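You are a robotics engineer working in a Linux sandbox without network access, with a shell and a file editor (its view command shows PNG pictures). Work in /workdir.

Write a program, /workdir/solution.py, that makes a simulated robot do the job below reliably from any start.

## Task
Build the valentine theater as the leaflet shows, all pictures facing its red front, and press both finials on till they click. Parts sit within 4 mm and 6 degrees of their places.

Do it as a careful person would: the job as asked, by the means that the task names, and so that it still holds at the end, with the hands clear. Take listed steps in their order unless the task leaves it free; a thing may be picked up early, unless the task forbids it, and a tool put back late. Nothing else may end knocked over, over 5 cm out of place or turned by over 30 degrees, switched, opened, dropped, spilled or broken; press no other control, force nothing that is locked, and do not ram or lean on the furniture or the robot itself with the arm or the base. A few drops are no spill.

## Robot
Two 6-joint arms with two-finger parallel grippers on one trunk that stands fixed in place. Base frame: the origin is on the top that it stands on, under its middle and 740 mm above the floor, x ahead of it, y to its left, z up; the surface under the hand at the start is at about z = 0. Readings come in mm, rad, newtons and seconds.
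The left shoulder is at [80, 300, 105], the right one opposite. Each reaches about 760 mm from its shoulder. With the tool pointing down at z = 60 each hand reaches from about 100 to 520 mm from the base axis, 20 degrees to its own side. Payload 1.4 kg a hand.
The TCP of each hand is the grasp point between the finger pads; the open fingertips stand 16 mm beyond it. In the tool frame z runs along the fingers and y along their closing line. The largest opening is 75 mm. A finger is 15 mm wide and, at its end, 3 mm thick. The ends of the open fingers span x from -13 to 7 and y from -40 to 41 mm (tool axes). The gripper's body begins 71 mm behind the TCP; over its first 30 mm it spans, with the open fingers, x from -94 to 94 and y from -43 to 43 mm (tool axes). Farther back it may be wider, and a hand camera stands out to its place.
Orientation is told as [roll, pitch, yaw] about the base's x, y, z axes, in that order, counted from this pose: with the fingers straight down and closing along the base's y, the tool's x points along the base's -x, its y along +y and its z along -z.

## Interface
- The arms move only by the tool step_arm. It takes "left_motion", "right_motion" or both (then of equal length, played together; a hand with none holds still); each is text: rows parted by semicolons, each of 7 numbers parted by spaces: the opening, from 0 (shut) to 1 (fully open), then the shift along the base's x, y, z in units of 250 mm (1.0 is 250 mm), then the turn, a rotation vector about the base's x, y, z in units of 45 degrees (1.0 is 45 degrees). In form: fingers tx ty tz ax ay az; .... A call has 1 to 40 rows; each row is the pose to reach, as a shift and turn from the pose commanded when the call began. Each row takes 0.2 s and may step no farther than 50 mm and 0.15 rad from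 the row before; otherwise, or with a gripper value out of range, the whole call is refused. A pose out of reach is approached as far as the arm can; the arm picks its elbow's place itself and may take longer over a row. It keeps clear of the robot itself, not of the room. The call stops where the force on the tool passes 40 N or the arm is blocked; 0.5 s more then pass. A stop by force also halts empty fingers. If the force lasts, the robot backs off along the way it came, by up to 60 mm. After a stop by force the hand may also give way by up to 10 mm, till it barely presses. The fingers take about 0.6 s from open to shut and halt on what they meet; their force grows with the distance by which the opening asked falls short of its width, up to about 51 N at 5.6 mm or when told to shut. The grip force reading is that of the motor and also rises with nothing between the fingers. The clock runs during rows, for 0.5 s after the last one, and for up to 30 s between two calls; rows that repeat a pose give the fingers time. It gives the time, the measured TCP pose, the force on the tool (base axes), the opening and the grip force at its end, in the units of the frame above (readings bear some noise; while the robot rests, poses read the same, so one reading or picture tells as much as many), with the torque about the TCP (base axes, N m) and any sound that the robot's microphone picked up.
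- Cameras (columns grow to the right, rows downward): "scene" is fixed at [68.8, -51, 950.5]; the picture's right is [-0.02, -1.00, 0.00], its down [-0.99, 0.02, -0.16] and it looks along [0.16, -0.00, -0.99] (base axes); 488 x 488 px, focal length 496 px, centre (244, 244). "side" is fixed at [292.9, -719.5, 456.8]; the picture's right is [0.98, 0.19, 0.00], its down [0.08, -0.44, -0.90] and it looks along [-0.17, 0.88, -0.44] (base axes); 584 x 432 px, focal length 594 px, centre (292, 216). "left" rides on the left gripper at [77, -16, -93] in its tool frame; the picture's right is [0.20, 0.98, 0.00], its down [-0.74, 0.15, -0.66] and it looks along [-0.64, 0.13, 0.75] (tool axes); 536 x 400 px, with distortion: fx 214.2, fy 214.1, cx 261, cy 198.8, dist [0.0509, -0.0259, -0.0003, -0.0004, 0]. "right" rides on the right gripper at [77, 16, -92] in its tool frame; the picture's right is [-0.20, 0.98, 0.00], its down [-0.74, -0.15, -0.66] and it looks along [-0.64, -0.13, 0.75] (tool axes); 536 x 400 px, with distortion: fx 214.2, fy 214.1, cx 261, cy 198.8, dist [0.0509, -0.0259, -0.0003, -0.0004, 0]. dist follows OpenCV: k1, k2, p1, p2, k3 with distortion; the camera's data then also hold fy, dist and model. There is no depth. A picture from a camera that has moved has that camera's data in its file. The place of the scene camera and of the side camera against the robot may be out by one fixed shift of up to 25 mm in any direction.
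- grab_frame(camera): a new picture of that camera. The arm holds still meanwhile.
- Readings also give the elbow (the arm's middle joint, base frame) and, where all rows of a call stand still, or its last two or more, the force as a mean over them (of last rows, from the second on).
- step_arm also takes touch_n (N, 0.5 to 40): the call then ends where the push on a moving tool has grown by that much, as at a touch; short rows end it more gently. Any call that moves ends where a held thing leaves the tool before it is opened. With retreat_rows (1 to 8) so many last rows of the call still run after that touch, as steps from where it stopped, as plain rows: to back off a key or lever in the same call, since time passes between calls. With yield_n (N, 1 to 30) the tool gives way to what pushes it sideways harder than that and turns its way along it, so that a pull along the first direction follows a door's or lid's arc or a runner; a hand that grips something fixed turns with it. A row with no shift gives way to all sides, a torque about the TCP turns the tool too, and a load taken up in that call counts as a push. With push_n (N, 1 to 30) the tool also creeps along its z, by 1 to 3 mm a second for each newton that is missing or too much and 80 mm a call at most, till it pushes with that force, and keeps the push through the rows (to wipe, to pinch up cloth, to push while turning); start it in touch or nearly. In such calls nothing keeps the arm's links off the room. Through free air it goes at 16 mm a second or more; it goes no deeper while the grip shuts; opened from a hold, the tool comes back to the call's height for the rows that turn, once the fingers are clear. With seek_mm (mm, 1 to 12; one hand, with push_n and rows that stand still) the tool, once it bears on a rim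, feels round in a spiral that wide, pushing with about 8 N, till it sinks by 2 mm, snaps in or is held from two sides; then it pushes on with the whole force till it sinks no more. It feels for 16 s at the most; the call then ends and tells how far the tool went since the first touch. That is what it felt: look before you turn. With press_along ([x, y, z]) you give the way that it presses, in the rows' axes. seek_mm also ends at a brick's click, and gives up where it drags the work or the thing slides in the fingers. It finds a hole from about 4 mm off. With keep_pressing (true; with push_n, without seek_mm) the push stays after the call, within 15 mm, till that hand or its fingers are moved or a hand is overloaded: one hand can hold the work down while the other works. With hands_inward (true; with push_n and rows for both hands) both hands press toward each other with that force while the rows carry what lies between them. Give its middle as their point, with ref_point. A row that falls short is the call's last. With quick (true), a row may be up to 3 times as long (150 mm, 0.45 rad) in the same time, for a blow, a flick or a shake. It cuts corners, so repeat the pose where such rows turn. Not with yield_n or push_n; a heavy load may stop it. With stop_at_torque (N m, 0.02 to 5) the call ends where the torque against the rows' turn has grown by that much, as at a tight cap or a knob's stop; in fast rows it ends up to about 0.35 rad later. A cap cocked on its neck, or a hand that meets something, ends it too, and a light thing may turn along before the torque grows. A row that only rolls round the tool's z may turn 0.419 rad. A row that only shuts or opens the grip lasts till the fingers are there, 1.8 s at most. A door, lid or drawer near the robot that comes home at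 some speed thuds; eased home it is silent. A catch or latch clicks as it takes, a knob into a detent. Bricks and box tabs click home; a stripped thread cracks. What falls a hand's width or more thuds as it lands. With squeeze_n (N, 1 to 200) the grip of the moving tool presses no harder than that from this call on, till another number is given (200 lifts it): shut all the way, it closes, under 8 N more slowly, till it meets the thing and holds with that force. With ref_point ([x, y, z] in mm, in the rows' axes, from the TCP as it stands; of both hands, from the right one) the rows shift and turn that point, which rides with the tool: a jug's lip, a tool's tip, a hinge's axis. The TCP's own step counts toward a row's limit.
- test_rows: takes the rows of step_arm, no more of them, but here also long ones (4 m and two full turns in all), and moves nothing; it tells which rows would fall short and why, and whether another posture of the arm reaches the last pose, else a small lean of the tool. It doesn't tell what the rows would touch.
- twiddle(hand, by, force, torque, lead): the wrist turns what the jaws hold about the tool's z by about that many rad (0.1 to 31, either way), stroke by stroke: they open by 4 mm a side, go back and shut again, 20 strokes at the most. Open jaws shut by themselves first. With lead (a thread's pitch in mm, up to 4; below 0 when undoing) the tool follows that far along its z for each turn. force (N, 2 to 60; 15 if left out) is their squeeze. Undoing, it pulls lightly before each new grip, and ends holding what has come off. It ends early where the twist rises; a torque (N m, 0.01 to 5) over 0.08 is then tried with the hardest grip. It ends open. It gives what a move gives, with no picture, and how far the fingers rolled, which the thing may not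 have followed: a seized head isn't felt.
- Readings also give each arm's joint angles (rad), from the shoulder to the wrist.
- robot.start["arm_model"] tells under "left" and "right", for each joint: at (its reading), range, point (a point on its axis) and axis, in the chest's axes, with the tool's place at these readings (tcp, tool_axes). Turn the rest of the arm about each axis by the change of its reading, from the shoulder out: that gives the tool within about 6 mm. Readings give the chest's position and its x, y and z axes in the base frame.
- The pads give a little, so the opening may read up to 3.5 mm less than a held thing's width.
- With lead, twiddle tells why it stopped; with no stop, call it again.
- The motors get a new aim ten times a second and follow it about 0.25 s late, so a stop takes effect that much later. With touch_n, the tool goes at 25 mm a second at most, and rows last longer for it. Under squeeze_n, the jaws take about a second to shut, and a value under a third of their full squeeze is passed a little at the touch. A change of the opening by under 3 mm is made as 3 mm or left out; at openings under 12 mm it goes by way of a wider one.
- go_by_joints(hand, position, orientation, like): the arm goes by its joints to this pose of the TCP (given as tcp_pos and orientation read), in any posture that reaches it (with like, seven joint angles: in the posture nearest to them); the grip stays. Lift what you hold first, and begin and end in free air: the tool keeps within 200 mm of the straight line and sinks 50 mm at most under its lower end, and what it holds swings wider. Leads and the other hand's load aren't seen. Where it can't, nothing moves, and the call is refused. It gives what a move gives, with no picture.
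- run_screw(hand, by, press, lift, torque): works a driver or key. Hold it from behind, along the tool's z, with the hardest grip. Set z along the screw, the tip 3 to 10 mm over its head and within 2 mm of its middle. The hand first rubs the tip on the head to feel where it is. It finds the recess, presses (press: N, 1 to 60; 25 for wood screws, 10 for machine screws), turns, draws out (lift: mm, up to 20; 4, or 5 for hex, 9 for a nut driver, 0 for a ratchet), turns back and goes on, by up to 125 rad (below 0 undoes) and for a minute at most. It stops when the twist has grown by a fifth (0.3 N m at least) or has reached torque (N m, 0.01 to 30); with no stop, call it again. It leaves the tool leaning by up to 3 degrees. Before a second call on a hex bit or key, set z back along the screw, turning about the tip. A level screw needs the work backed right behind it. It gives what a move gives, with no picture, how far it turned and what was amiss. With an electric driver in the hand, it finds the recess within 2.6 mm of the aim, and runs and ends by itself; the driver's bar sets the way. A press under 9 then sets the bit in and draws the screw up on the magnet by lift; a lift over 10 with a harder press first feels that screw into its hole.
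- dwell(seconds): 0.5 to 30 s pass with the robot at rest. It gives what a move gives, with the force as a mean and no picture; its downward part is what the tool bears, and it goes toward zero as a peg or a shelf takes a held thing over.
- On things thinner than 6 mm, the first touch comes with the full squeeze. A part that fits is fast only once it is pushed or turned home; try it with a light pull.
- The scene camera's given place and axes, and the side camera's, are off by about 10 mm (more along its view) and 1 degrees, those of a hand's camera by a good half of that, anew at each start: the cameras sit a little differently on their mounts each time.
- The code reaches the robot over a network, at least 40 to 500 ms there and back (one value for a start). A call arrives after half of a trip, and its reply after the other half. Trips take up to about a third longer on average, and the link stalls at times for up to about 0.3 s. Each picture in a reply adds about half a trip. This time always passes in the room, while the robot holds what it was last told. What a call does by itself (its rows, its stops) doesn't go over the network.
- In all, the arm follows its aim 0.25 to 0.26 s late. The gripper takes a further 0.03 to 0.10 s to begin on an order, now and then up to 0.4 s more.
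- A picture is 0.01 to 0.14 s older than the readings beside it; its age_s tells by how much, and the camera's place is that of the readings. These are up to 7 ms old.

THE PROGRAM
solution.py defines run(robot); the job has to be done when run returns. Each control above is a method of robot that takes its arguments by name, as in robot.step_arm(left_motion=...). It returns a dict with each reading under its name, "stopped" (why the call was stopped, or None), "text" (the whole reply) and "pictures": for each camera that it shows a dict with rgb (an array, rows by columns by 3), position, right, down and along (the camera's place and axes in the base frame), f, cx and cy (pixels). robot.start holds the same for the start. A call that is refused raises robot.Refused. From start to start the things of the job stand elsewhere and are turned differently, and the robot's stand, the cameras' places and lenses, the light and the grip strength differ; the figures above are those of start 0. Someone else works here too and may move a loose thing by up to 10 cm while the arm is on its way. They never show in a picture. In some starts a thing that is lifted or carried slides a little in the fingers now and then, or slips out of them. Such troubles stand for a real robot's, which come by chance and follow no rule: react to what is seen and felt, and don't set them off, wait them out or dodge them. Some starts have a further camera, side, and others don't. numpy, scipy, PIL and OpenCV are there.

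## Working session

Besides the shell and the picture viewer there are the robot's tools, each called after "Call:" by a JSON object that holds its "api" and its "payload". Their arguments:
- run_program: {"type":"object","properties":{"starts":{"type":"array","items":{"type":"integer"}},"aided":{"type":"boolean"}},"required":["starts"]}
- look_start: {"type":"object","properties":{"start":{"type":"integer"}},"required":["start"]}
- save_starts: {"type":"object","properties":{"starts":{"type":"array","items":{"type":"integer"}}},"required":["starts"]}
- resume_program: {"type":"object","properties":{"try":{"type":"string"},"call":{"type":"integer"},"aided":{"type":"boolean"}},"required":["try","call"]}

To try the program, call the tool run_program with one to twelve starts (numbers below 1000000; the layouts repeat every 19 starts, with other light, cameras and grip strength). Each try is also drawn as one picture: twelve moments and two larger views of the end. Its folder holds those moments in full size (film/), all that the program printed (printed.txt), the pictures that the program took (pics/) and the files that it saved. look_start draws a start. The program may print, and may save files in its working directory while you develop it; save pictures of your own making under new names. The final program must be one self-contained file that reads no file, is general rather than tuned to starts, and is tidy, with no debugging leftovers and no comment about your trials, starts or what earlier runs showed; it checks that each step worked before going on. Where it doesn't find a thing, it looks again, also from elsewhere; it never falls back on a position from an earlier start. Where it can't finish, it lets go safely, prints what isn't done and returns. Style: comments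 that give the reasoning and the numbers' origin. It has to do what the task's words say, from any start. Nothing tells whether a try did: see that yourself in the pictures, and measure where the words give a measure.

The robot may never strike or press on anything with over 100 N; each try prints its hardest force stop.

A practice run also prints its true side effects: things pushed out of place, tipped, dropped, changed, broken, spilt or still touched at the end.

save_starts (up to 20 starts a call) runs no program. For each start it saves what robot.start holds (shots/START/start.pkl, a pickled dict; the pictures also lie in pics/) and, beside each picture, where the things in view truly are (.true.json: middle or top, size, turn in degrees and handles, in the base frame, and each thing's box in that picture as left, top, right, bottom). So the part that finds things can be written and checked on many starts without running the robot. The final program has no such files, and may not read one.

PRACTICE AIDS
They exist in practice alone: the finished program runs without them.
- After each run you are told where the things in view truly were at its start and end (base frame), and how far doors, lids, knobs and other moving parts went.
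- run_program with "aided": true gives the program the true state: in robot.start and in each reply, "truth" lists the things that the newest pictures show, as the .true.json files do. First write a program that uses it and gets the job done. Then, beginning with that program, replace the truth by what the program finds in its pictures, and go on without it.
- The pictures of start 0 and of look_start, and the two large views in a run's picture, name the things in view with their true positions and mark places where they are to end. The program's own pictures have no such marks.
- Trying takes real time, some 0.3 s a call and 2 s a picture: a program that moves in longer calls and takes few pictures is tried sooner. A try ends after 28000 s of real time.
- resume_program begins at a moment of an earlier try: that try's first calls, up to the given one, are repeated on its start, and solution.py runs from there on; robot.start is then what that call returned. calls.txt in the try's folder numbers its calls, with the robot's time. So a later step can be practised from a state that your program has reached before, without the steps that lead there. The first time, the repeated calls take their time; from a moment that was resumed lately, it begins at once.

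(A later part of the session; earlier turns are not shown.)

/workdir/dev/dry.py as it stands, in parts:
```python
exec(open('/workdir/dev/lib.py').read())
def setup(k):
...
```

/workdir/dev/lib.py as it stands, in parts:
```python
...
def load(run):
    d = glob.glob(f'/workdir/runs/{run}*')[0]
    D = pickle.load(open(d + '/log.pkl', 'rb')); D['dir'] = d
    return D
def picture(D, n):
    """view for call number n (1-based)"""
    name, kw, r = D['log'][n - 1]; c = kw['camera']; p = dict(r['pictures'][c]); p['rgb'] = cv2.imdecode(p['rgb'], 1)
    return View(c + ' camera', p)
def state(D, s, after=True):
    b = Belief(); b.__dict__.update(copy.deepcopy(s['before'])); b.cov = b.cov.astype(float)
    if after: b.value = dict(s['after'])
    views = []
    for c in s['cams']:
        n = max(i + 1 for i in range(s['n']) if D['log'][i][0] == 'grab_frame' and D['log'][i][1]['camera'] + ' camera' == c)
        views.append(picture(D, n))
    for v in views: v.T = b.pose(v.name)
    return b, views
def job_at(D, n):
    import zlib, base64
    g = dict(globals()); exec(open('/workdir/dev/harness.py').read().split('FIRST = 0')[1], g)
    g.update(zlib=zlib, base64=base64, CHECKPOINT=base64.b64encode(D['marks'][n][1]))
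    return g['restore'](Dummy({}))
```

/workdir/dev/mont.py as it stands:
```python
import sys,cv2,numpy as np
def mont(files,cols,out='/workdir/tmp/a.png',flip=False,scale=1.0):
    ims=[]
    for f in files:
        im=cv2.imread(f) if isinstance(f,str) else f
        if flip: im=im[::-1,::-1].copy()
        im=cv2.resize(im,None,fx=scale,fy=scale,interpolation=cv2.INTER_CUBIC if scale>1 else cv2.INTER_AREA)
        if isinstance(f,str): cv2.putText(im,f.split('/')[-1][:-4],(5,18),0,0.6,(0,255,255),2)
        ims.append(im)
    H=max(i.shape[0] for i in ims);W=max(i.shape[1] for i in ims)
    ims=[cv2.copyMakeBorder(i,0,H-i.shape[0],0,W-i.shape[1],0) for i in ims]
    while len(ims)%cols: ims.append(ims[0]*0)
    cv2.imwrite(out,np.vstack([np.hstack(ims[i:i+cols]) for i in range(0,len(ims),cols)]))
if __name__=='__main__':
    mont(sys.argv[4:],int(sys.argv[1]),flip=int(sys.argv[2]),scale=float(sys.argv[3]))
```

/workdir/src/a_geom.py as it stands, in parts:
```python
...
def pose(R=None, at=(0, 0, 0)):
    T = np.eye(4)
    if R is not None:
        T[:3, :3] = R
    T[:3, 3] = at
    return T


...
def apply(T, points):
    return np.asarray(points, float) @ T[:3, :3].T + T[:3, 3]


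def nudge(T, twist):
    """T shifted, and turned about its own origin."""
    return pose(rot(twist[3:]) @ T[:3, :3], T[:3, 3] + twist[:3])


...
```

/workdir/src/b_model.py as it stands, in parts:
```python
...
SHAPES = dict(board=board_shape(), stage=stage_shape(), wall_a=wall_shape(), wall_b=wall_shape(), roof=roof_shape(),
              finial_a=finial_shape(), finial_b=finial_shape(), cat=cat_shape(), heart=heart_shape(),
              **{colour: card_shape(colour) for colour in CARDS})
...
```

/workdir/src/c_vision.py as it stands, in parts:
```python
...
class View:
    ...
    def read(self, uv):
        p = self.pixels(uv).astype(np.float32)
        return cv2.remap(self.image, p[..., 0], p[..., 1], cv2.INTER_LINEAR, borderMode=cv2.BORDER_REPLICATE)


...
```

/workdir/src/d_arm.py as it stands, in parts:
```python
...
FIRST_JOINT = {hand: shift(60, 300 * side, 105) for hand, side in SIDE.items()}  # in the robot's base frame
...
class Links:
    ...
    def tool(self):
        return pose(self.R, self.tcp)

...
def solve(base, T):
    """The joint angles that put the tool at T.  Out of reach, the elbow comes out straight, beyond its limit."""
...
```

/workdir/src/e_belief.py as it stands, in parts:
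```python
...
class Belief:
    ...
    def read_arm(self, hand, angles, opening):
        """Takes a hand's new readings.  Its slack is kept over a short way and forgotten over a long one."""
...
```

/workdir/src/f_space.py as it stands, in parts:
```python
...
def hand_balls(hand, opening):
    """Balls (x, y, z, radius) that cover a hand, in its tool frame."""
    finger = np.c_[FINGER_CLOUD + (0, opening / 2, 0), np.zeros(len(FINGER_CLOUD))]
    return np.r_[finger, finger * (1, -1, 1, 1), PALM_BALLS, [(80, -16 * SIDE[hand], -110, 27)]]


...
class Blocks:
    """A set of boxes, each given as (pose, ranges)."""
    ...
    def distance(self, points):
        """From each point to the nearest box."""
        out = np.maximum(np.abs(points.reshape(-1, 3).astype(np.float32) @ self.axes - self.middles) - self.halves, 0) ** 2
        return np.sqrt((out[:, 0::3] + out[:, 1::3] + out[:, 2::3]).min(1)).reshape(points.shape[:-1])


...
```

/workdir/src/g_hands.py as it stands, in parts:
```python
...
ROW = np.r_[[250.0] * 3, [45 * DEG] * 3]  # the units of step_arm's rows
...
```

Call:
{"api": "run_program", "payload": {"starts": [0,2,9,16]}}

```text
start 0: the program ran to its end; ended at 1067 s after 679 calls; force stops 0; side effects: none; picture: runs/012_start0/film.png
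truly, at the start (base frame, mm): grooved side wall middle [367.0, 140.0, 76.0], turned -90.0 degrees; grooved side wall middle [367.0, 220.0, 76.0], turned -90.0 degrees; red scenery card middle [343.0, -205.0, 60.0], turned -90.0 degrees; pink scenery card middle [267.0, -205.0, 60.0], turned -90.0 degrees; green scenery card middle [419.0, -205.0, 60.0], turned -90.0 degrees; yellow scenery card middle [305.0, -205.0, 60.0], turned -90.0 degrees; blue scenery card middle [384.0, -205.0, 60.0], turned -90.0 degrees; theater roof middle [207.0, 190.0, 17.0], turned -90.0 degrees; gold heart crest middle [195.0, -272.0, 35.0], turned -90.0 degrees; cat actor figure middle [195.0, -198.0, 43.0], turned -90.0 degrees; gold finial middle [236.0, -154.0, 16.0], turned 153.0 degrees; gold finial middle [153.0, -138.0, 16.0], turned 109.0 degrees; tea towel middle [293.0, 427.0, 22.0], its own corners [[429.0, 441.0, 1.0], [309.0, 489.0, 1.0], [166.0, 343.0, 1.0], [273.0, 480.0, 30.0]], 20% lying open; theater stage middle [293.0, -10.0, 16.0], turned -90.0 degrees; theater board middle [295.0, -10.0, 10.0], turned -90.0 degrees; theater leaflet middle [560.0, -10.0, 133.0], turned -90.0 degrees
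truly, at the end (base frame, mm): grooved side wall middle [305.0, -73.0, 82.0], turned 90.0 degrees; grooved side wall middle [305.0, 54.0, 82.0], turned -90.0 degrees; red scenery card middle [261.0, -10.0, 80.0], turned -90.0 degrees; pink scenery card middle [283.0, -10.0, 80.0], turned -90.0 degrees; green scenery card middle [305.0, -10.0, 80.0], turned -90.0 degrees; yellow scenery card middle [327.0, -10.0, 80.0], turned -90.0 degrees; blue scenery card middle [349.0, -10.0, 80.0], turned -90.0 degrees; theater roof middle [305.0, -10.0, 146.0], turned -90.0 degrees; gold heart crest middle [305.0, -10.0, 169.0], turned -90.0 degrees; cat actor figure middle [225.0, -41.0, 49.0], turned -91.0 degrees; gold finial middle [305.0, -76.0, 157.0], turned -48.0 degrees; gold finial middle [305.0, 56.0, 157.0], turned 179.0 degrees; tea towel middle [293.0, 427.0, 22.0], its own corners [[429.0, 441.0, 1.0], [309.0, 489.0, 1.0], [166.0, 343.0, 1.0], [273.0, 480.0, 30.0]], 20% lying open

start 2: the program ran to its end; ended at 811 s after 557 calls; force stops 0; side effects: none; picture: runs/012_start2/film.png
truly, at the start (base frame, mm): grooved side wall middle [571.0, 193.0, 76.0], turned -135.0 degrees; grooved side wall middle [627.0, 250.0, 76.0], turned -135.0 degrees; red scenery card middle [310.0, -34.0, 60.0], turned -135.0 degrees; pink scenery card middle [256.0, 20.0, 60.0], turned -135.0 degrees; green scenery card middle [364.0, -88.0, 60.0], turned -135.0 degrees; yellow scenery card middle [283.0, -7.0, 60.0], turned -135.0 degrees; blue scenery card middle [339.0, -63.0, 60.0], turned -135.0 degrees; theater roof middle [464.0, 431.0, 16.0], turned 119.0 degrees; gold heart crest middle [158.0, 23.0, 35.0], turned -135.0 degrees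; cat actor figure middle [210.0, 76.0, 43.0], turned -135.0 degrees; gold finial middle [272.0, 103.0, 23.0], turned -135.0 degrees; gold finial middle [235.0, 139.0, 23.0], turned -135.0 degrees; theater stage middle [412.0, 139.0, 16.0], turned -135.0 degrees; theater board middle [414.0, 138.0, 10.0], turned -135.0 degrees; tea towel middle [721.0, 448.0, 22.0], its own corners [[828.0, 362.0, 1.0], [777.0, 481.0, 1.0], [572.0, 478.0, 1.0], [745.0, 500.0, 30.0]], 20% lying open; theater leaflet middle [601.0, -49.0, 133.0], turned -135.0 degrees
truly, at the end (base frame, mm): grooved side wall middle [376.0, 85.0, 82.0], turned 45.0 degrees; grooved side wall middle [466.0, 175.0, 82.0], turned -135.0 degrees; red scenery card middle [391.0, 162.0, 80.0], turned -135.0 degrees; pink scenery card middle [406.0, 146.0, 80.0], turned -135.0 degrees; green scenery card middle [422.0, 131.0, 80.0], turned -135.0 degrees; yellow scenery card middle [438.0, 115.0, 80.0], turned -135.0 degrees; blue scenery card middle [453.0, 99.0, 80.0], turned -135.0 degrees; theater roof middle [422.0, 130.0, 146.0], turned 45.0 degrees; gold heart crest middle [158.0, 23.0, 35.0], turned -135.0 degrees; cat actor figure middle [210.0, 75.0, 43.0], turned -135.0 degrees; gold finial middle [333.0, 58.0, 16.0], turned -8.0 degrees; gold finial middle [236.0, 139.0, 23.0], turned -135.0 degrees; theater stage middle [413.0, 139.0, 16.0], turned -135.0 degrees; theater board middle [414.0, 138.0, 10.0], turned -135.0 degrees
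[544] TROUBLE the finial_a is not where it was seen
[550] TROUBLE the finial_a is not where it was seen
[554] END no hand can bring the finial_a to its place dth: 36.0
left_grasp_force: 0.1
left_joint angles: [-0.661, -0.304, 0.0, 1.527, 1.166, 1.438, -0.161]
left_elbow: [12.9, 263.9, 357.1]
right_tcp_pos: [292.1, -466.4, 284.8]
right_orientation: [-0.065, -0.70

start 9: the program ran to its end; ended at 1171 s after 637 calls; force stops 0; side effects: none; picture: runs/012_start9/film.png
truly, at the start (base frame, mm): grooved side wall middle [417.0, 190.0, 76.0], turned -90.0 degrees; grooved side wall middle [417.0, 270.0, 76.0], turned -90.0 degrees; red scenery card middle [393.0, -155.0, 60.0], turned -90.0 degrees; pink scenery card middle [317.0, -155.0, 60.0], turned -90.0 degrees; green scenery card middle [469.0, -155.0, 60.0], turned -90.0 degrees; yellow scenery card middle [355.0, -155.0, 60.0], turned -90.0 degrees; blue scenery card middle [434.0, -155.0, 60.0], turned -90.0 degrees; theater roof middle [257.0, 240.0, 17.0], turned -90.0 degrees; gold heart crest middle [245.0, -222.0, 35.0], turned -90.0 degrees; cat actor figure middle [245.0, -148.0, 43.0], turned -90.0 degrees; gold finial middle [260.0, -105.0, 16.0], turned -62.0 degrees; gold finial middle [218.0, -85.0, 23.0], turned -90.0 degrees; tea towel middle [343.0, 477.0, 22.0], its own corners [[479.0, 491.0, 1.0], [359.0, 539.0, 1.0], [216.0, 393.0, 1.0], [323.0, 530.0, 30.0]], 20% lying open; theater stage middle [343.0, 40.0, 16.0], turned -90.0 degrees; theater board middle [345.0, 40.0, 10.0], turned -90.0 degrees; theater leaflet middle [614.0, 41.0, 133.0], turned -91.0 degrees
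truly, at the end (base frame, mm): grooved side wall middle [356.0, -24.0, 82.0], turned 90.0 degrees; grooved side wall middle [356.0, 104.0, 82.0], turned -90.0 degrees; red scenery card middle [312.0, 40.0, 80.0], turned -90.0 degrees; pink scenery card middle [334.0, 40.0, 80.0], turned -90.0 degrees; green scenery card middle [356.0, 40.0, 80.0], turned -90.0 degrees; yellow scenery card middle [377.0, 40.0, 80.0], turned -90.0 degrees; blue scenery card middle [400.0, 40.0, 80.0], turned -90.0 degrees; theater roof middle [355.0, 40.0, 146.0], turned -90.0 degrees; gold heart crest middle [355.0, 39.0, 169.0], turned -90.0 degrees; cat actor figure middle [275.0, 9.0, 49.0], turned -90.0 degrees; gold finial middle [356.0, 106.0, 157.0], turned 161.0 degrees; gold finial middle [356.0, -26.0, 157.0], turned -167.0 degrees; tea towel middle [343.0, 477.0, 22.0], its own corners [[479.0, 491.0, 1.0], [359.0, 539.0, 1.0], [216.0, 393.0, 1.0], [323.0, 530.0, 30.0]], 20% lying open
[426] TROUBLE the finial_a is not where it was seen

start 16: the program ran to its end; ended at 1223 s after 691 calls; force stops 0; side effects: none; picture: runs/012_start16/film.png
truly, at the start (base frame, mm): grooved side wall middle [367.0, 140.0, 76.0], turned -90.0 degrees; grooved side wall middle [367.0, 220.0, 76.0], turned -90.0 degrees; red scenery card middle [343.0, -205.0, 60.0], turned -90.0 degrees; pink scenery card middle [267.0, -205.0, 60.0], turned -90.0 degrees; green scenery card middle [419.0, -205.0, 60.0], turned -90.0 degrees; yellow scenery card middle [305.0, -205.0, 60.0], turned -90.0 degrees; blue scenery card middle [384.0, -205.0, 60.0], turned -90.0 degrees; theater roof middle [207.0, 190.0, 17.0], turned -90.0 degrees; gold heart crest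 middle [195.0, -272.0, 35.0], turned -90.0 degrees; cat actor figure middle [195.0, -198.0, 43.0], turned -90.0 degrees; gold finial middle [220.0, -135.0, 23.0], turned -90.0 degrees; gold finial middle [168.0, -135.0, 23.0], turned -90.0 degrees; tea towel middle [293.0, 427.0, 22.0], its own corners [[429.0, 441.0, 1.0], [309.0, 489.0, 1.0], [166.0, 343.0, 1.0], [273.0, 480.0, 30.0]], 20% lying open; theater stage middle [293.0, -10.0, 16.0], turned -90.0 degrees; theater board middle [295.0, -10.0, 10.0], turned -90.0 degrees; theater leaflet middle [560.0, -10.0, 133.0], turned -90.0 degrees
truly, at the end (base frame, mm): grooved side wall middle [305.0, -74.0, 82.0], turned 90.0 degrees; grooved side wall middle [305.0, 54.0, 82.0], turned -90.0 degrees; red scenery card middle [262.0, -11.0, 80.0], turned -90.0 degrees; pink scenery card middle [283.0, -11.0, 80.0], turned -90.0 degrees; green scenery card middle [306.0, -11.0, 80.0], turned -90.0 degrees; yellow scenery card middle [328.0, -11.0, 80.0], turned -90.0 degrees; blue scenery card middle [350.0, -11.0, 80.0], turned -90.0 degrees; theater roof middle [305.0, -10.0, 146.0], turned -90.0 degrees; gold heart crest middle [305.0, -10.0, 169.0], turned -90.0 degrees; cat actor figure middle [225.0, -41.0, 49.0], turned -90.0 degrees; gold finial middle [239.0, -198.0, 16.0], turned -139.0 degrees; gold finial middle [305.0, -76.0, 157.0], turned -74.0 degrees; tea towel middle [293.0, 427.0, 22.0], its own corners [[429.0, 441.0, 1.0], [309.0, 489.0, 1.0], [166.0, 343.0, 1.0], [273.0, 480.0, 30.0]], 20% lying open
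[459] TROUBLE the finial_a is not where it was seen
[465] TROUBLE the finial_a is not where it was seen
[474] TROUBLE the finial_a is not where it was seen
[483] TROUBLE the finial_a is not where it was seen
```

```bash
cd /workdir; for k in 2 16; do echo "== $k"; grep -A14 -m1 "mark finial_a$" runs/012_start$k/said.txt | cut -c1-170; grep -c . runs/012_start$k/said.txt; done; grep -h "spot\|cpu" runs/012_start16/said.txt | cut -c1-150 | tail -32
```

```text
== 2
[538] mark finial_a
[538] PLAN finial_a left hd60 t35 at(0, 0, 24.4) None
[541] approach finial_a [ 0.4 27. ] [-0.05 -0.02  0.01 -0.    0.01  0.4 ]
[541] spot finial_a left camera 0.39 [ -73.91 -125.02    6.  ] 0  False
[544] approach finial_a [ 0.39 23.  ] [-0.09 -0.   -0.   -0.   -0.    0.33]
[544] spot finial_a left camera 0.21 [ -79.46 -134.68   13.94] 60 lying True
[544] TROUBLE the finial_a is not where it was seen
[548] mark finial_a
[548] PLAN finial_a left hd60 t35 at(0, 0, 24.4) None
[550] approach finial_a [ 0.01 25.  ] [-0.01 -0.02  0.    0.   -0.    0.02]
[550] spot finial_a left camera 0.0 [-49.98 -94.08  13.94] -90 lying True
[550] TROUBLE the finial_a is not where it was seen
[554] spot finial_a scene camera 1.02 [   9.85 -126.25   13.94] 135 lying True
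[554] mark finial_a
[554] END no hand can bring the finial_a to its place dth: 36.0
201
== 16
[457] mark finial_a
[457] PLAN finial_a left hd0 t45 at(0, 0, 24.4) None
[459] approach finial_a [ 0.01 19.  ] [ 0.   -0.01 -0.    0.    0.    0.03]
[459] spot finial_a left camera 0.0 [-113.96 -124.91   13.94] 0 lying True
[459] TROUBLE the finial_a is not where it was seen
[463] spot finial_a scene camera 0.9 [ -60.13 -172.86   13.94] -75 lying True
[463] mark finial_a
[463] PLAN finial_a right hd90 t84 at(0, 0, 17) (array([ -64.05, -241.63]), -64)
[465] approach finial_a [ 0.32 19.  ] [ 0.62  0.11 -0.    0.    0.   -2.24]
[465] spot finial_a right camera 0.71 [ -52.64 -204.47   13.94] 105 lying True
[465] TROUBLE the finial_a is not where it was seen
[469] mark finial_a
[469] PLAN finial_a right hd-90 t84 at(0, 0, 17) (array([-114.03,   11.89]), -146)
[471] approach finial_a [ 0.36 19.  ] [-0.21 -0.14 -0.01 -0.   -0.   -0.6 ]
[474] approach finial_a [ 0.3 13. ] [-0.07 -0.04  0.    0.    0.   -0.31]
245
[22] spot roof scene camera 0.91 [-88. 200.   6.] 0  True
[22] spot finial_a scene camera 0.58 [ -76.43 -125.      6.  ] 0  True
[22] spot finial_b scene camera 0.53 [-127.86 -125.      6.  ] 0  True
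[127] cpu 25
[163] cpu 32
[215] cpu 38
[264] cpu 46
[316] cpu 52
[365] cpu 58
[414] cpu 63
[454] cpu 69
[459] spot finial_a left camera 0.0 [-113.96 -124.91   13.94] 0 lying True
[463] spot finial_a scene camera 0.9 [ -60.13 -172.86   13.94] -75 lying True
[465] spot finial_a right camera 0.71 [ -52.64 -204.47   13.94] 105 lying True
[474] spot finial_a right camera 0.16 [ -52.91 -206.89   13.94] 105 lying False
[483] spot finial_a right camera 0.16 [ -52.84 -206.92   13.94] 105 lying False
[485] cpu 80
[530] cpu 86
[649] cpu 106
[689] cpu 109
```

```bash
cd /workdir && cat > dev/raw.py <<'EOF'
exec(open('/workdir/dev/lib.py').read())
# raw.py run scale cols n... : plain pictures of these calls (or a range a-b)
D=load(sys.argv[1]); f=D.get('first',0); ims=[]
ns=[]
for a in sys.argv[4:]:
    ns+=range(int(a.split('-')[0]),int(a.split('-')[-1])+1)
for n in ns:
    name,kw,r=D['log'][n-f-1]
    if name!='grab_frame' or kw['camera'][0] not in os.environ.get('CAM','lrs'): continue
    im=cv2.imdecode(r['pictures'][kw['camera']]['rgb'],1)[:,:,::-1]
    if kw['camera']!='scene': im=im[::-1,::-1]
    im=cv2.resize(np.ascontiguousarray(im),None,fx=float(sys.argv[2]),fy=float(sys.argv[2]),interpolation=cv2.INTER_CUBIC)
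    cv2.putText(im,'%d %s'%(n,kw['camera']),(3,16),0,0.6,(0,255,255),2); ims.append(im)
mont(ims,int(sys.argv[3]))
EOF
python3 dev/raw.py 012_start2 1 3 538-554; sed -n '538,556p' runs/012_start2/calls.txt | cut -c1-110
```

```text
538 768.9 s grab_frame
539 778.9 s step_arm
540 780.6 s step_arm
541 780.7 s grab_frame
542 782.0 s step_arm
543 783.2 s step_arm
544 783.3 s grab_frame
545 785.1 s step_arm
546 786.7 s step_arm
547 791.9 s step_arm
548 792.0 s grab_frame
549 800.4 s step_arm
550 800.5 s grab_frame
551 802.3 s step_arm
552 803.6 s step_arm
553 809.1 s step_arm
554 809.1 s grab_frame
555 810.9 s grab_frame
556 811.1 s grab_frame
```

View /workdir/tmp/a.png

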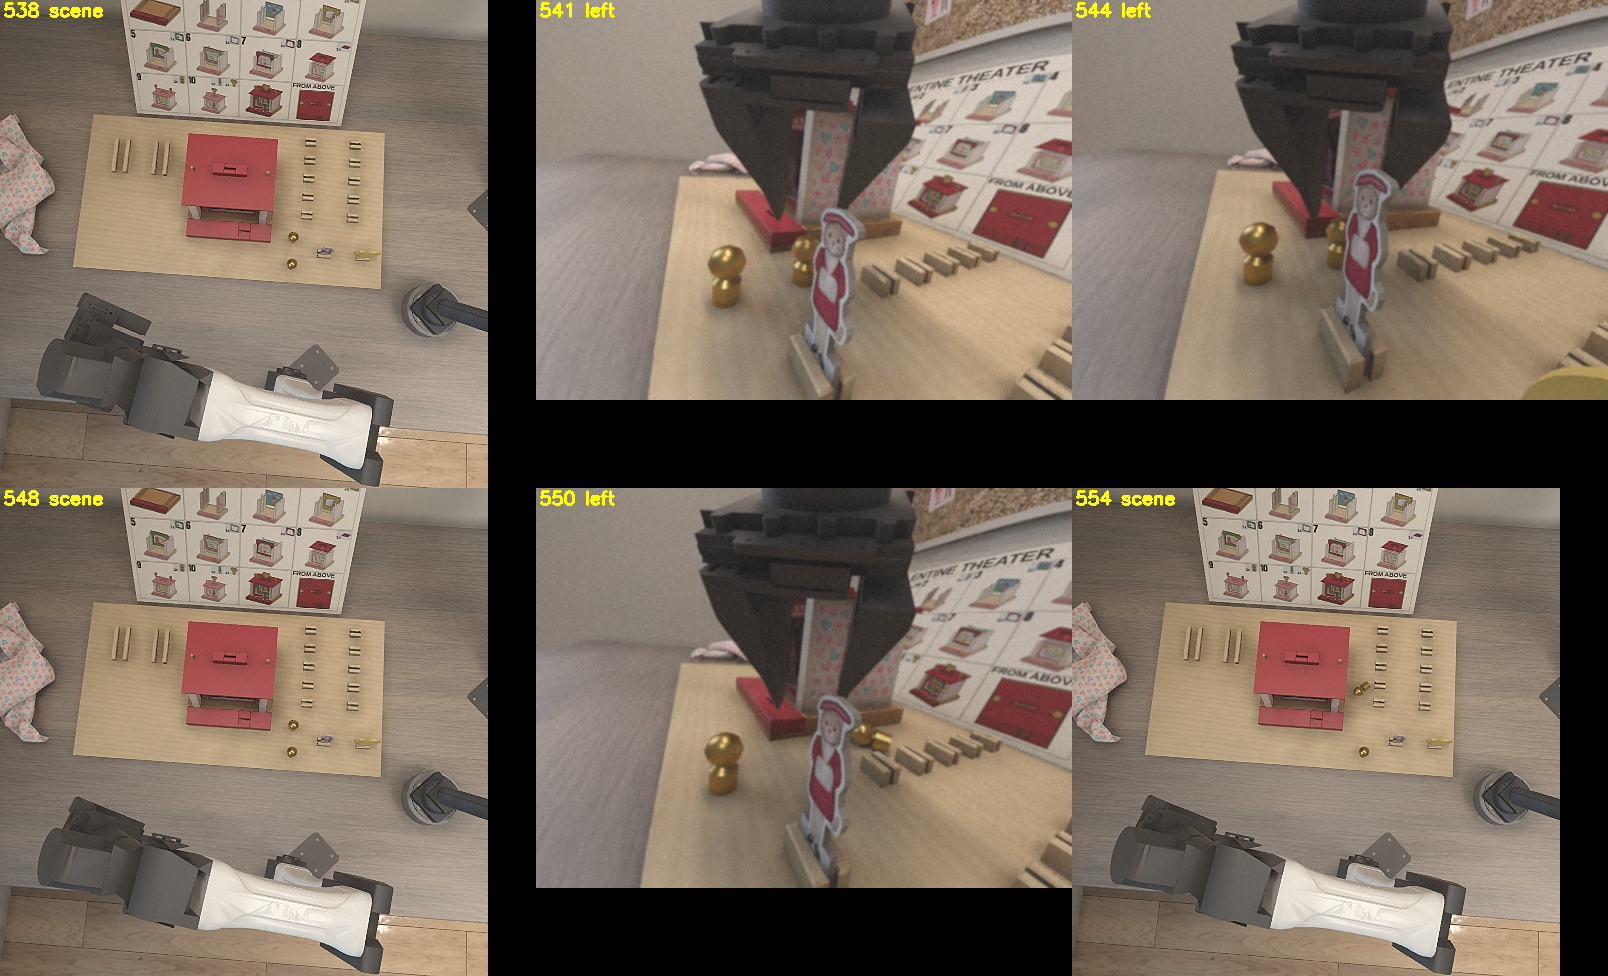

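```bash
cd /workdir && cat > dev/t28.py <<'EOF'
exec(open('/workdir/dev/lib.py').read())
def path_clear(run,m,n,hand,part):
    D=load(run); J=job_at(D,m); b=J.belief; H=J.hands
    name,kw,r=D['log'][n-1]; rows=[np.array(x.split(),float) for x in kw[hand+'_motion'].split(';')]
    aim=H.aim[hand]; out=[]
    blocks=Blocks([(b.pose(part),r) for r in SHAPES[part].boxes])
    for c in range(n,n+2):
      name,kw,r=D['log'][c-1]
      if name!='step_arm': break
      for row in [np.array(x.split(),float) for x in kw[hand+'_motion'].split(';')]:
        T=nudge(aim,row[1:]*ROW); b.read_arm(hand,solve(FIRST_JOINT[hand],T),row[0]*75)
        balls=hand_balls(hand,row[0]*75); out.append(round(float((blocks.distance(apply(b.tool(hand),balls[:,:3]))-balls[:,3]).min())))
      aim=T
    print(run,n,out)
path_clear('012_start2',548,549,'left','finial_a')
path_clear('012_start2',538,539,'left','finial_a')
path_clear('012_start16',457,458,'left','finial_a')
EOF
python3 dev/t28.py; grep -A12 -m1 "mark finial_a$" runs/012_start9/said.txt | cut -c1-170; python3 dev/raw.py 012_start16 0.9 4 457-474; ls runs/012_start2 runs/012_start2/film
```

```text
012_start2 549 [366, 361, 355, 346, 337, 322, 302, 283, 267, 256, 246, 239, 236, 237, 239, 241, 243, 244, 240, 230, 214, 193, 168, 141, 113, 87, 63, 43, 28, 17, 11, 9]
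012_start2 539 [365, 361, 353, 344, 332, 320, 308, 297, 289, 285, 284, 287, 278, 271, 267, 265, 264, 264, 265, 265, 265, 264, 260, 254, 245, 234, 222, 208, 193, 179, 164, 150, 138, 127, 118, 110, 104, 99, 95, 91, 90, 82, 60, 35, 15, 9]
012_start16 458 [542, 539, 535, 529, 521, 510, 498, 484, 467, 449, 429, 408, 386, 363, 341, 319, 300, 283, 267, 246, 229, 215, 202, 193, 187, 183, 182, 181, 180, 175, 159, 135, 105, 75, 48, 26, 14, 11]
[424] mark finial_a
[424] PLAN finial_a right hd0 t85 at(0, 0, 24.4) None
[426] approach finial_a [ 0.25 39.  ] [ 0.02  0.03  0.01  0.   -0.   -0.05]
[426] spot finial_a right camera 0.76 [ -68.44 -140.37   13.94] -165 lying True
[426] TROUBLE the finial_a is not where it was seen
[430] mark finial_a
[430] PLAN finial_a right hd180 t85 at(0, 0, 24.4) (array([ -66.08, -136.77]), 171)
[432] approach finial_a [ 0.21 35.  ] [ 0.07 -0.13 -0.   -0.    0.   -0.19]
[435] approach finial_a [ 0.2 34. ] [-0.15  0.14 -0.01  0.   -0.01 -0.57]
[437] width 19.4 58.0 [-0.2, 0.0, 0.6] [ 0.14 -0.42  0.8   0.2   0.41  0.24]
[439] lifted 14 [ 0.25 20.  ] [-0.31  0.01 -0.48  0.   -0.13 -0.18] 19.4
[439] bring 1.5 0
[441] mark finial_a over
runs/012_start2:
calls.txt
film
film.png
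log.pkl
pics
printed.txt
said.txt
solution.py

runs/012_start2/film:
00_0s.png
01_47s.png
02_89s.png
03_130s.png
04_185s.png
05_254s.png
06_345s.png
07_468s.png
08_641s.png
09_711s.png
10_792s.png
11_811s.png
```

View /workdir/tmp/a.png

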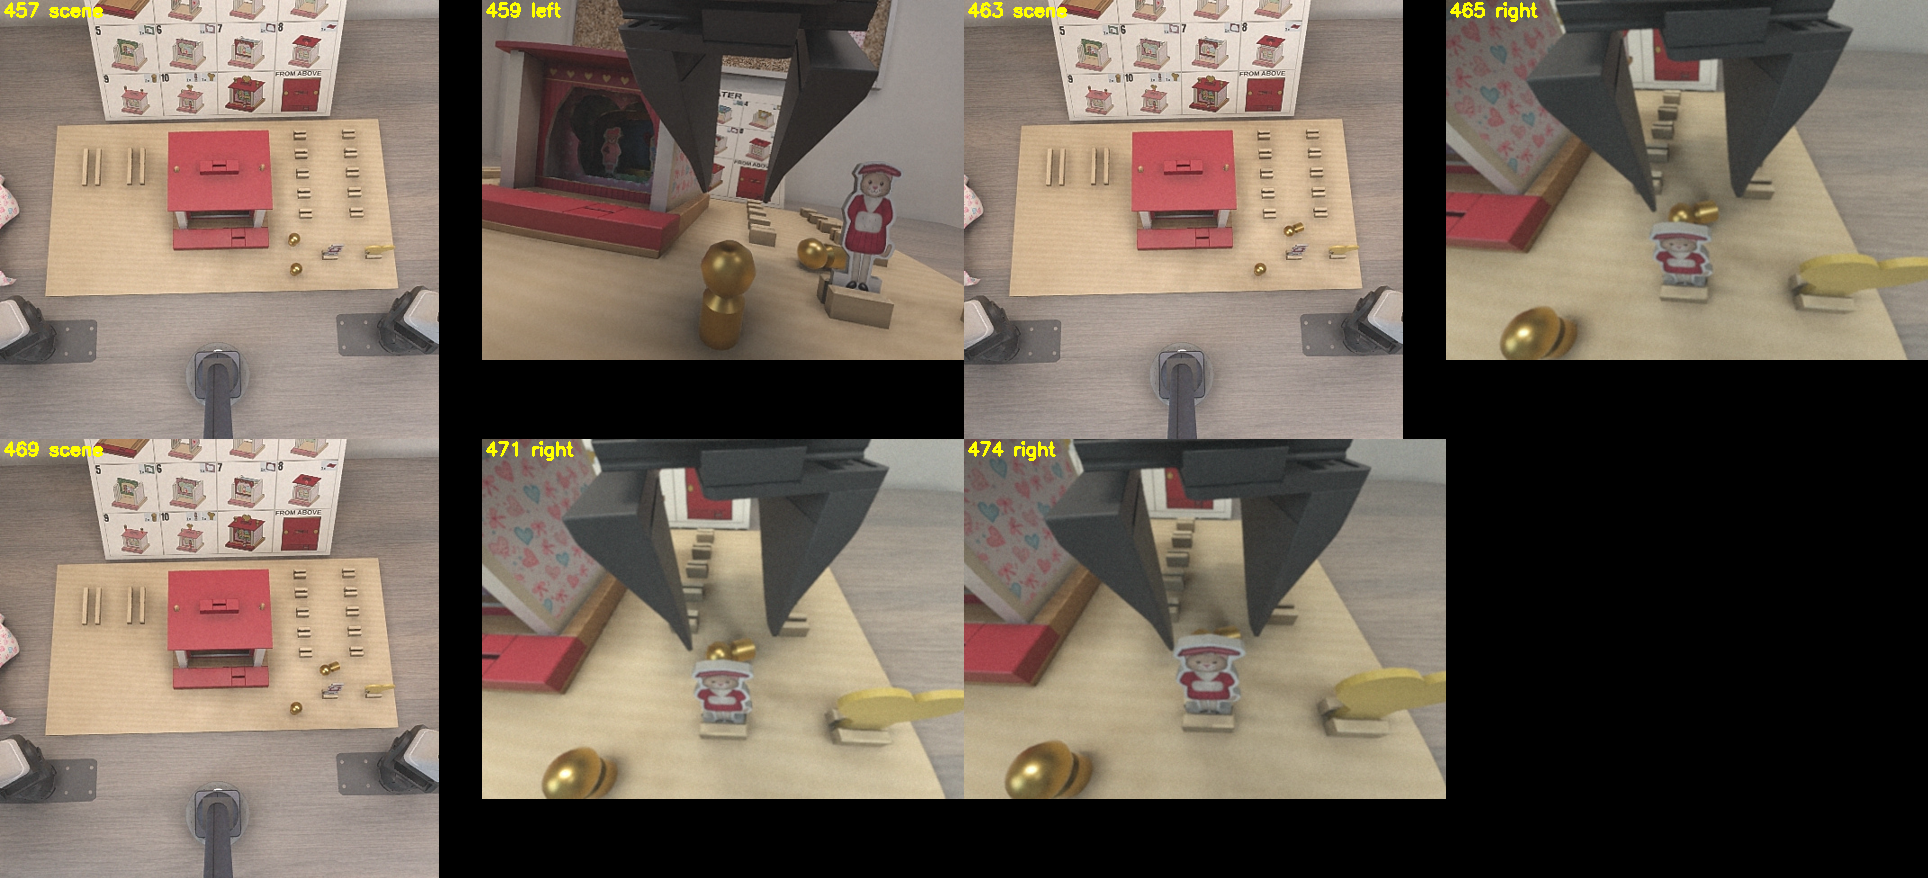

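```bash
cd /workdir && grep -H "WIDE\|NO WATCH\|lowered\|STOP" runs/012_*/said.txt | cut -c10-170; for k in 0 2 9 16; do echo "== $k"; awk '/PLAN/{if(p)printf "%s:%d ",p,n; p=$3; n=0} /hover/{n++} END{print p":"n}' runs/012_start$k/said.txt; done; grep -h " left " runs/012_*/said.txt | grep -v "PLAN\|spot\|END" | awk '{print $3,$4,$5,$6,$7}' | sort | awk '{a[$1]=a[$1]" "$3$4} END{for(k in a)print k,a[k]}' | cut -c1-150
```

```text
start0/said.txt:[241] WIDE green 9 [ 0.22 74.  ] [ 0.38 75.  ] [-0.02 -2.68 -0.   -0.01 -0.02  0.85]
start0/said.txt:[295] WIDE pink 9 [ 0.08 57.  ] [ 0.27 56.  ] [-1.   -0.37 -0.   -0.   -0.01 -0.6 ]
start0/said.txt:[345] WIDE curtain 23 [ 0.1 84. ] [ 0.41 82.  ] [-1.45 -0.24 -0.   -0.   -0.03  0.02]
start0/said.txt:[372] lowered [  0.55 203.  ] [  0.53   2.31 104.38   1.15  -0.4    0.39]
start16/said.txt:[143] WIDE wall_b 24 [  0.54 450.  ] [  0.65 433.  ] [-0.52  1.72 -0.04  0.84  0.25  0.25]
start16/said.txt:[168] WIDE blue 11 [ 0.19 84.  ] [ 0.36 83.  ] [ 0.38 -1.26  0.   -0.    0.03  0.43]
start16/said.txt:[220] WIDE yellow 7 [ 0.09 80.  ] [ 0.22 79.  ] [-1.61 -1.77 -0.    0.    0.01  0.55]
start16/said.txt:[269] WIDE green 8 [ 0.29 65.  ] [ 0.45 67.  ] [ 0.09 -0.77 -0.   -0.01 -0.04  0.78]
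start16/said.txt:[321] WIDE pink 7 [ 0.08 60.  ] [ 0.23 60.  ] [-1.02 -0.36 -0.   -0.   -0.01 -0.2 ]
start16/said.txt:[370] WIDE curtain 23 [ 0.08 81.  ] [ 0.41 77.  ] [-1.79 -1.53  0.   -0.   -0.01 -0.31]
start16/said.txt:[631] lowered [  0.54 135.  ] [ 0.59 -0.78  5.43 -0.46 -0.44  0.46]
start16/said.txt:[639] lowered [  0.49 129.  ] [ 2.62 -1.19  4.07 -0.73 -0.86  0.79]
start2/said.txt:[248] WIDE blue 14 [ 0.17 81.  ] [ 0.39 82.  ] [ 0.53 -1.54  0.02  0.    0.05  0.36]
start2/said.txt:[354] WIDE green 10 [ 0.19 76.  ] [ 0.35 76.  ] [ 0.23  1.27 -0.   -0.01 -0.02  0.87]
start2/said.txt:[410] WIDE pink 9 [ 0.12 42.  ] [ 0.38 41.  ] [-0.74 -0.56  0.   -0.   -0.01 -0.71]
start2/said.txt:[456] WIDE curtain 28 [ 0.07 77.  ] [ 0.47 77.  ] [-2.05 -3.44 -0.01 -0.   -0.01 -0.26]
start9/said.txt:[72] WIDE wall_a 21 [  0.27 253.  ] [  0.39 252.  ] [ 2.49  1.24 -3.48  0.64 -1.65 -0.14]
start9/said.txt:[184] WIDE yellow 8 [ 0.11 97.  ] [ 0.23 96.  ] [-0.07  4.98  0.   -0.   -0.01  0.42]
start9/said.txt:[195] WIDE yellow 25 [  0.19 228.  ] [  0.34 226.  ] [ 0.56 -3.9   0.03  0.02 -0.11  0.81]
start9/said.txt:[232] WIDE green 9 [ 0.2 78. ] [ 0.35 78.  ] [-0.11 -0.87 -0.01 -0.01 -0.03  0.98]
start9/said.txt:[283] WIDE pink 6 [ 0.09 58.  ] [ 0.23 58.  ] [-0.49 -0.62  0.   -0.   -0.01 -0.66]
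start9/said.txt:[331] WIDE curtain 24 [ 0.1 86. ] [ 0.42 85.  ] [-1.45 -0.54 -0.   -0.   -0.03 -0.21]
== 0
wall_a:1 wall_a:2 wall_b:1 blue:1 yellow:1 green:1 pink:1 curtain:1 roof:1 finial_a:1 finial_b:1 cat:1 cat:5 heart:1
== 2
wall_a:1 wall_a:1 wall_b:12 blue:2 yellow:1 green:2 pink:1 curtain:1 roof:1 finial_a:0 finial_a:0
== 9
wall_a:1 wall_a:1 wall_b:1 blue:1 yellow:1 green:1 pink:1 curtain:2 roof:1 finial_a:0 finial_a:1 finial_a:1 finial_b:1 cat:1 heart:1
== 16
wall_a:1 wall_a:4 wall_b:1 blue:1 yellow:1 green:1 pink:1 curtain:1 roof:1 finial_a:0 finial_a:0 finial_a:0 finial_a:0 finial_b:1 cat:1 cat:4 heart:1
finial_a  0.357. 0.3960. 0.4260.
wall_a  0.25165. 0.27242. 0.36224. 0.39223. 0.55221. 0.6404. 0.67358. 0.77357.
finial_b  0.3669. 0.3680. 0.5562.
yellow  0.3866. 0.4878. 0.4970. 0.5362.
wall_b  0.63413. 0.63450. 0.64338. 0.68448.
curtain  0.6333. 0.6472. 0.6569. 0.73105.
pink  0.4674. 0.5268. 0.5450. 0.695.
cat  0.55149. 0.56149. 0.56158. 0.59173. 0.6135.
heart  0.4584. 0.4684. 0.49100.
roof  0.62275. 0.65313. 0.67246. 0.69331.
green  0.3753. 0.4783. 0.577. 0.5863.
blue  0.3466. 0.3751. 0.460. 0.5759.
```

```bash
cd /workdir && awk '/PLAN wall_b/{f=1} /PLAN blue/{f=0} f' runs/012_start2/said.txt | cut -c1-215 | sed 's/  */ /g' | head -48
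```

```text
[95] PLAN wall_b left hd0 t50 at(0, 0, 106) None
[97] approach wall_b [ 0.42 155. ] [ 0.02 0.11 0.01 0. -0.01 -0.07]
[100] approach wall_b [ 0.44 181. ] [-0.04 0.05 0.03 -0.02 0.01 -0.02]
[102] width 12.6 54.9 [2.0, -0.2, -0.1] [ 0.16 0.4 -0.06 -0.15 -0.12 0.12]
[104] lifted 22 [ 0.53 172. ] [ 0.56 -0.02 -1.42 0.21 0.68 0.06] 12.6
[104] bring 2 0
[107] mark wall_b over
[110] hover (0, 0, 0) [ 0.65 405. ] moved [-1.14 0.15 0.61 0.08 -0.45 0.16] off [ 0.85 -0. 20.26 0.11 -0.21 -0.32]
[113] at [-0.01 -0.34 16.73 -0.16 -0.06 0.16]
[118] feel [(14.0, -0.2), (12.3, -0.9), (11.9, 1.8), (11.3, 4.0), (10.8, 7.5)] max 7.5 [ 0.51 0.01 10.76 0.16 -0.17 0.12]
[119] hover (0, 0, 0) 0 moved [0. 0. 0. 0. 0. 0.] off [ 0.4 0.2 19.27 0.09 -0.05 0.08]
[122] at [ 0.01 0.42 15.54 0.15 -0.06 -0.09]
[128] feel [(14.5, -0.6), (13.4, 0.3), (12.3, 3.6), (11.6, 2.1), (11.4, 2.2), (11.4, 4.8)] max 4.8 [ 1.37 -0.37 11.42 -0.04 -0.29 -0.34]
[131] hover (0.8, 0, 0) [ 0.67 406. ] moved [-0.02 0.19 -0.03 -0.01 0.04 0.12] off [ 2.12 1.27 20.63 0.19 -0.34 -0.23]
[134] at [-0.7 -0.18 15.91 0.06 0.14 -0.02]
[139] feel [(15.1, 0.5), (13.0, 2.0), (12.4, 3.1), (12.2, 3.6), (12.0, 6.9)] max 6.9 [ 0.37 -0.36 11.96 0.05 -0.1 -0.22]
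[140] hover (-0.8, 0, 0) 0 moved [0. 0. 0. 0. 0. 0.] off [ 0.75 -0.22 21.12 0.07 0.03 -0.12]
[143] at [-0.61 0.54 16.11 0.07 0.13 -0.04]
[147] feel [(13.7, -1.1), (12.8, 0.8), (12.0, 1.3), (11.5, 5.8)] max 5.8 [ 1.49 0.57 11.45 0.23 -0.19 0.16]
[150] hover (0, 0.8, 0) [ 0.68 406. ] moved [-0.06 0.1 -0.02 0.03 0.03 0.09] off [ 0.7 0.34 20.73 0.33 -0.15 0.12]
[153] at [-0.6 0.21 15.48 0.13 0.07 0.27]
[159] feel [(14.1, -0.4), (12.4, 1.0), (12.2, 0.4), (11.5, 2.5), (10.9, 4.3), (10.6, 7.0)] max 7.0 [ 1.22 -1.01 10.64 -0.37 -0.46 -0. ]
[160] hover (0, -0.8, 0) 0 moved [0. 0. 0. 0. 0. 0.] off [ 2.24 0.94 21.61 -0.2 -0.57 -0.04]
[163] at [-0.17 -0.97 15.9 -0.17 -0.05 -0.15]
[168] feel [(13.7, 0.4), (12.9, 1.5), (12.5, 1.3), (11.6, 4.1), (11.5, 4.6)] max 4.6 [ 0.94 0.92 11.51 0.16 -0.34 -0.16]
[171] hover (0, 0, 0.7) [ 0.68 404. ] moved [ 0.04 0.03 -0.1 0.03 0.08 0.05] off [ 1.1 0.3 20.89 0.07 -0.11 -0. ]
[174] at [-0.12 0.04 15.91 0.05 0.11 -0.11]
[179] feel [(14.1, -0.1), (13.7, 0.6), (12.5, 2.5), (12.1, 3.2), (11.9, 4.6)] max 4.6 [ 1.23 0.16 11.94 0.18 -0.18 -0.3 ]
[180] hover (0, 0, -0.7) 0 moved [0. 0. 0. 0. 0. 0.] off [ 1.57 0.37 20.2 0.12 -0.17 0.44]
[183] at [-0.63 -0.05 15.81 -0.11 0.05 -0.07]
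[187] feel [(14.3, 0.7), (13.4, 1.0), (12.5, 1.1), (11.8, 5.7)] max 5.7 [ 0.62 -0.22 11.81 -0.13 -0.05 -0. ]
[190] hover (1.2, 1.2, 0) [ 0.68 399. ] moved [ 0.12 -0.01 -0.11 0.04 0.1 0.02] off [ 1.04 -0.02 19. -0.28 0.1 -0.69]
[193] at [ 0.32 -0.31 15.64 0.03 0.03 -0.01]
[199] feel [(14.3, 0.7), (13.3, -1.2), (12.8, -0.8), (11.7, 0.9), (11.4, 2.9), (11.3, 4.0)] max 4.0 [-0.44 -0.52 11.32 -0.05 -0.15 -0.01]
[200] hover (-1.2, -1.2, 0) 0 moved [0. 0. 0. 0. 0. 0.] off [ 1.91 1.46 20.7 -0.07 -0.03 0.02]
[203] at [-0.09 -0.06 16.02 0.07 -0.08 0.18]
[209] feel [(14.8, -0.7), (14.0, -1.5), (12.6, -0.8), (12.4, 0.6), (11.3, 4.4), (11.3, 2.6)] max 4.4 [ 1.55 1.91 11.33 0.29 -0.26 0.06]
[212] hover (1.2, -1.2, 0) [ 0.7 393. ] moved [-0.05 0.03 -0.03 0.01 0.02 0.03] off [ 1.05 0.8 20.23 0.27 -0.23 0.09]
[215] at [ 0.19 -0.59 16.17 -0.13 0. -0.17]
[220] feel [(14.3, 0.0), (13.3, 1.6), (13.0, 1.3), (12.5, 3.8), (12.0, 5.0)] max 5.0 [ 0.66 0.41 11.99 0.1 -0.12 -0.21]
[221] hover (-1.2, 1.2, 0) 0 moved [0. 0. 0. 0. 0. 0.] off [ 0.83 -0.96 20.75 0.12 0.06 -0.09]
[224] at [-0.86 0.55 15.84 0.17 0.04 0.26]
[231] feel [(12.6, 0.7), (12.2, 0.9), (10.9, 1.6), (10.8, 1.2), (9.7, 0.5), (8.0, 1.3)] max 1.6 [ 0.6 -0.49 8.05 -0.08 0.04 -0.04]
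[237] feel [(5.2, -0.6), (4.0, -1.2), (2.5, -0.7), (0.7, -0.4), (-0.2, 2.7), (-0.3, 5.1)] max 5.1 [ 0.62 0.15 -0.33 0.04 0.05 -0.14]
[242] left wall_b [ 0.64 338. ] [ 0.31 0.18 0.01 -0.1 0.04 -0.31]
[242] cpu 33
[246] mark blue
```

```bash
cd /workdir && awk '/PLAN cat/{f++} /PLAN heart/{f=0} f==2' runs/012_start16/said.txt | cut -c1-235 | sed 's/  */ /g' | head -48;  awk '/PLAN cat/{f++} /PLAN heart/{f=0} f==2' runs/012_start0/said.txt | cut -c1-235 | sed 's/  */ /g' | grep -v " at " | head -48
```

```text
[571] PLAN cat left hd0 t45 at(0, 0, 68) None
[574] approach cat [ 0.57 113. ] [-0.05 -0.16 0.06 -0.1 -0.02 0.06]
[576] approach cat [ 0.58 112. ] [-0.14 -0.05 0.06 -0.06 -0.01 0.09]
[578] width 20.0 22.1 [-0.5, 1.9, -0.3] [-0.62 0.3 -0.31 -0.29 -0.14 0.04]
[580] lifted 26 [ 0.51 130. ] [ 1.69 0.23 -1.59 0.18 0.46 -0.3 ] 20.0
[580] bring 1.69 0
[582] mark cat over
[585] hover (0, 0, 0) [ 0.55 155. ] moved [-0.08 0.09 0.4 -0.34 -0.14 -0.18] off [ 0.41 2.01 22.34 0.26 -0.17 0.5 ]
[588] at [ 0.41 -0.69 16.87 -0.19 -0.17 0.08]
[592] feel [(13.9, 0.8), (13.6, 4.0), (13.3, 2.6), (13.0, 5.2)] max 5.2 [ 2.46 -0.8 13.01 -0.08 -0.67 -0.1 ]
[595] hover (0, 0, 0) [ 0.56 152. ] moved [ 0.58 0.16 -0.51 -0.41 0.65 -0.22] off [-0.64 0.43 19.44 0.47 0.36 0.17]
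[598] at [-0.56 0.58 15.4 0.17 -0.15 -0.11]
[602] feel [(14.0, 0.8), (13.7, 1.8), (13.6, 3.6), (13.2, 2.2)] max 3.6 [ 0.69 -0.64 13.22 -0.14 -0.03 0.17]
[605] hover (0.8, 0, 0) [ 0.56 151. ] moved [ 0.31 0.08 -0.35 -0.29 0.37 -0.18] off [ 0.4 -0.33 21.51 0.03 0.24 0.36]
[608] at [ 1.1 0.2 16. -0.08 -0.2 0.14]
[612] feel [(15.0, -0.1), (13.9, 1.4), (13.6, 2.2), (13.4, 2.9)] max 2.9 [ 1.06 0.83 13.36 0.09 -0.42 0.03]
[615] hover (-0.8, 0, 0) [ 0.56 151. ] moved [ 0.16 0.03 -0.19 -0.19 0.18 -0.14] off [ 1.92 -0.3 21.88 -0.01 -0.32 0.37]
[618] at [ 0.25 -0.02 15.74 -0.09 -0.02 -0.03]
[625] feel [(13.4, 1.1), (12.1, 1.1), (11.0, 1.4), (10.4, 2.8), (9.2, 2.6), (8.8, 4.3)] max 4.3 [ 1.12 -0.59 8.78 -0.48 -0.52 0.1 ]
[628] feel [(6.4, -4.4), (4.8, -2.4), (4.2, 0.7)] max 0.7 [ 1.25 -0.48 4.23 -0.4 -0.69 0.22]
[631] lowered [ 0.54 135. ] [ 0.59 -0.78 5.43 -0.46 -0.44 0.46]
[636] feel [(5.4, 0.5), (5.0, 0.6), (4.3, 5.1), (3.4, 6.1), (2.8, 8.7)] max 8.7 [ 4.02 -0.55 2.75 -0.66 -1.29 0.66]
[639] lowered [ 0.49 129. ] [ 2.62 -1.19 4.07 -0.73 -0.86 0.79]
[644] feel [(3.7, 0.0), (3.7, 0.3), (3.1, 2.5), (2.4, 6.4), (1.9, 6.8)] max 6.8 [ 5.08 -0.67 1.89 -0.71 -1.92 0.79]
[649] left cat [ 0.56 149. ] [-0.05 -0.43 0.14 -0.03 0.02 0.18]
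[649] cpu 106
[652] mark heart
[562] PLAN cat left hd0 t45 at(0, 0, 68) None
[565] approach cat [ 0.62 109. ] [ 0.03 -0.18 -0.03 -0.08 -0.01 0.02]
[569] approach cat [ 0.63 113. ] [-0.03 -0.08 0.05 -0.08 -0.01 0.03]
[573] width 20.2 25.1 [0.2, -0.9, 0.6] [ 0.16 0.17 0.22 -0.29 0.05 -0.04]
[575] lifted 26 [ 0.5 120. ] [ 1.21 0.5 -0.84 0.14 0.17 0.19] 20.2
[575] bring 1.72 0
[577] mark cat over
[580] hover (0, 0, 0) [ 0.58 167. ] moved [-0.28 -0. 0.76 -0.23 0.03 -0.4 ] off [ 0.44 -0.97 23.64 -0.43 -0.08 0.46]
[587] feel [(14.2, 3.6), (13.8, 2.6), (13.3, 4.4), (13.0, 7.7)] max 7.7 [ 1.6 1.59 13.04 0.18 -0.74 0.04]
[590] hover (0, 0, 0) [ 0.58 164. ] moved [ 0.46 0.08 -0.44 -0.12 0.46 -0.04] off [ 0.2 -1.2 20.7 -0.03 -0.05 0.02]
[597] feel [(14.4, 0.7), (13.7, 1.6), (13.5, 2.9), (13.0, 5.0)] max 5.0 [ 0.76 0.6 13.01 -0.03 -0.33 -0.03]
[600] hover (0.8, 0, 0) [ 0.58 166. ] moved [ 0.19 0.03 -0.22 -0.1 0.21 -0.06] off [ 0.68 0.41 20.44 0.23 -0.07 0.1 ]
[606] feel [(14.0, -0.9), (13.8, 2.3), (13.5, 5.7)] max 5.7 [ 0.87 0.54 13.45 0.06 -0.1 -0.06]
[609] hover (-0.8, 0, 0) [ 0.58 168. ] moved [ 0.14 0.01 -0.15 -0.06 0.2 -0.05] off [ 0.63 0.73 20.17 -0.2 0.39 0.09]
[615] feel [(14.2, 1.3), (14.0, 4.3), (13.9, 2.8)] max 4.3 [ 0.12 0.46 13.91 0.25 0.03 -0.02]
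[618] hover (0, 0.8, 0) [ 0.59 167. ] moved [ 0.13 -0.01 -0.14 -0.06 0.16 -0.07] off [-1.34 0.65 19.74 0.38 0.21 -0.01]
[628] feel [(12.9, -0.5), (12.2, -1.0), (10.9, -0.8), (10.1, -0.9), (8.6, 0.3), (7.2, 0.8)] max 0.8 [-0.07 -0.67 7.24 -0.02 0.05 -0.13]
[634] feel [(5.0, -0.8), (3.3, -1.6), (1.8, -1.0), (0.3, -0.5), (-0.1, 2.1), (-0.4, 6.4)] max 6.4 [ 0.98 0.42 -0.36 0.15 -0.23 -0.24]
[639] left cat [ 0.55 149. ] [-0.09 -0.47 0.17 0.01 -0.02 -0.03]
[639] cpu 91
[642] mark heart
```

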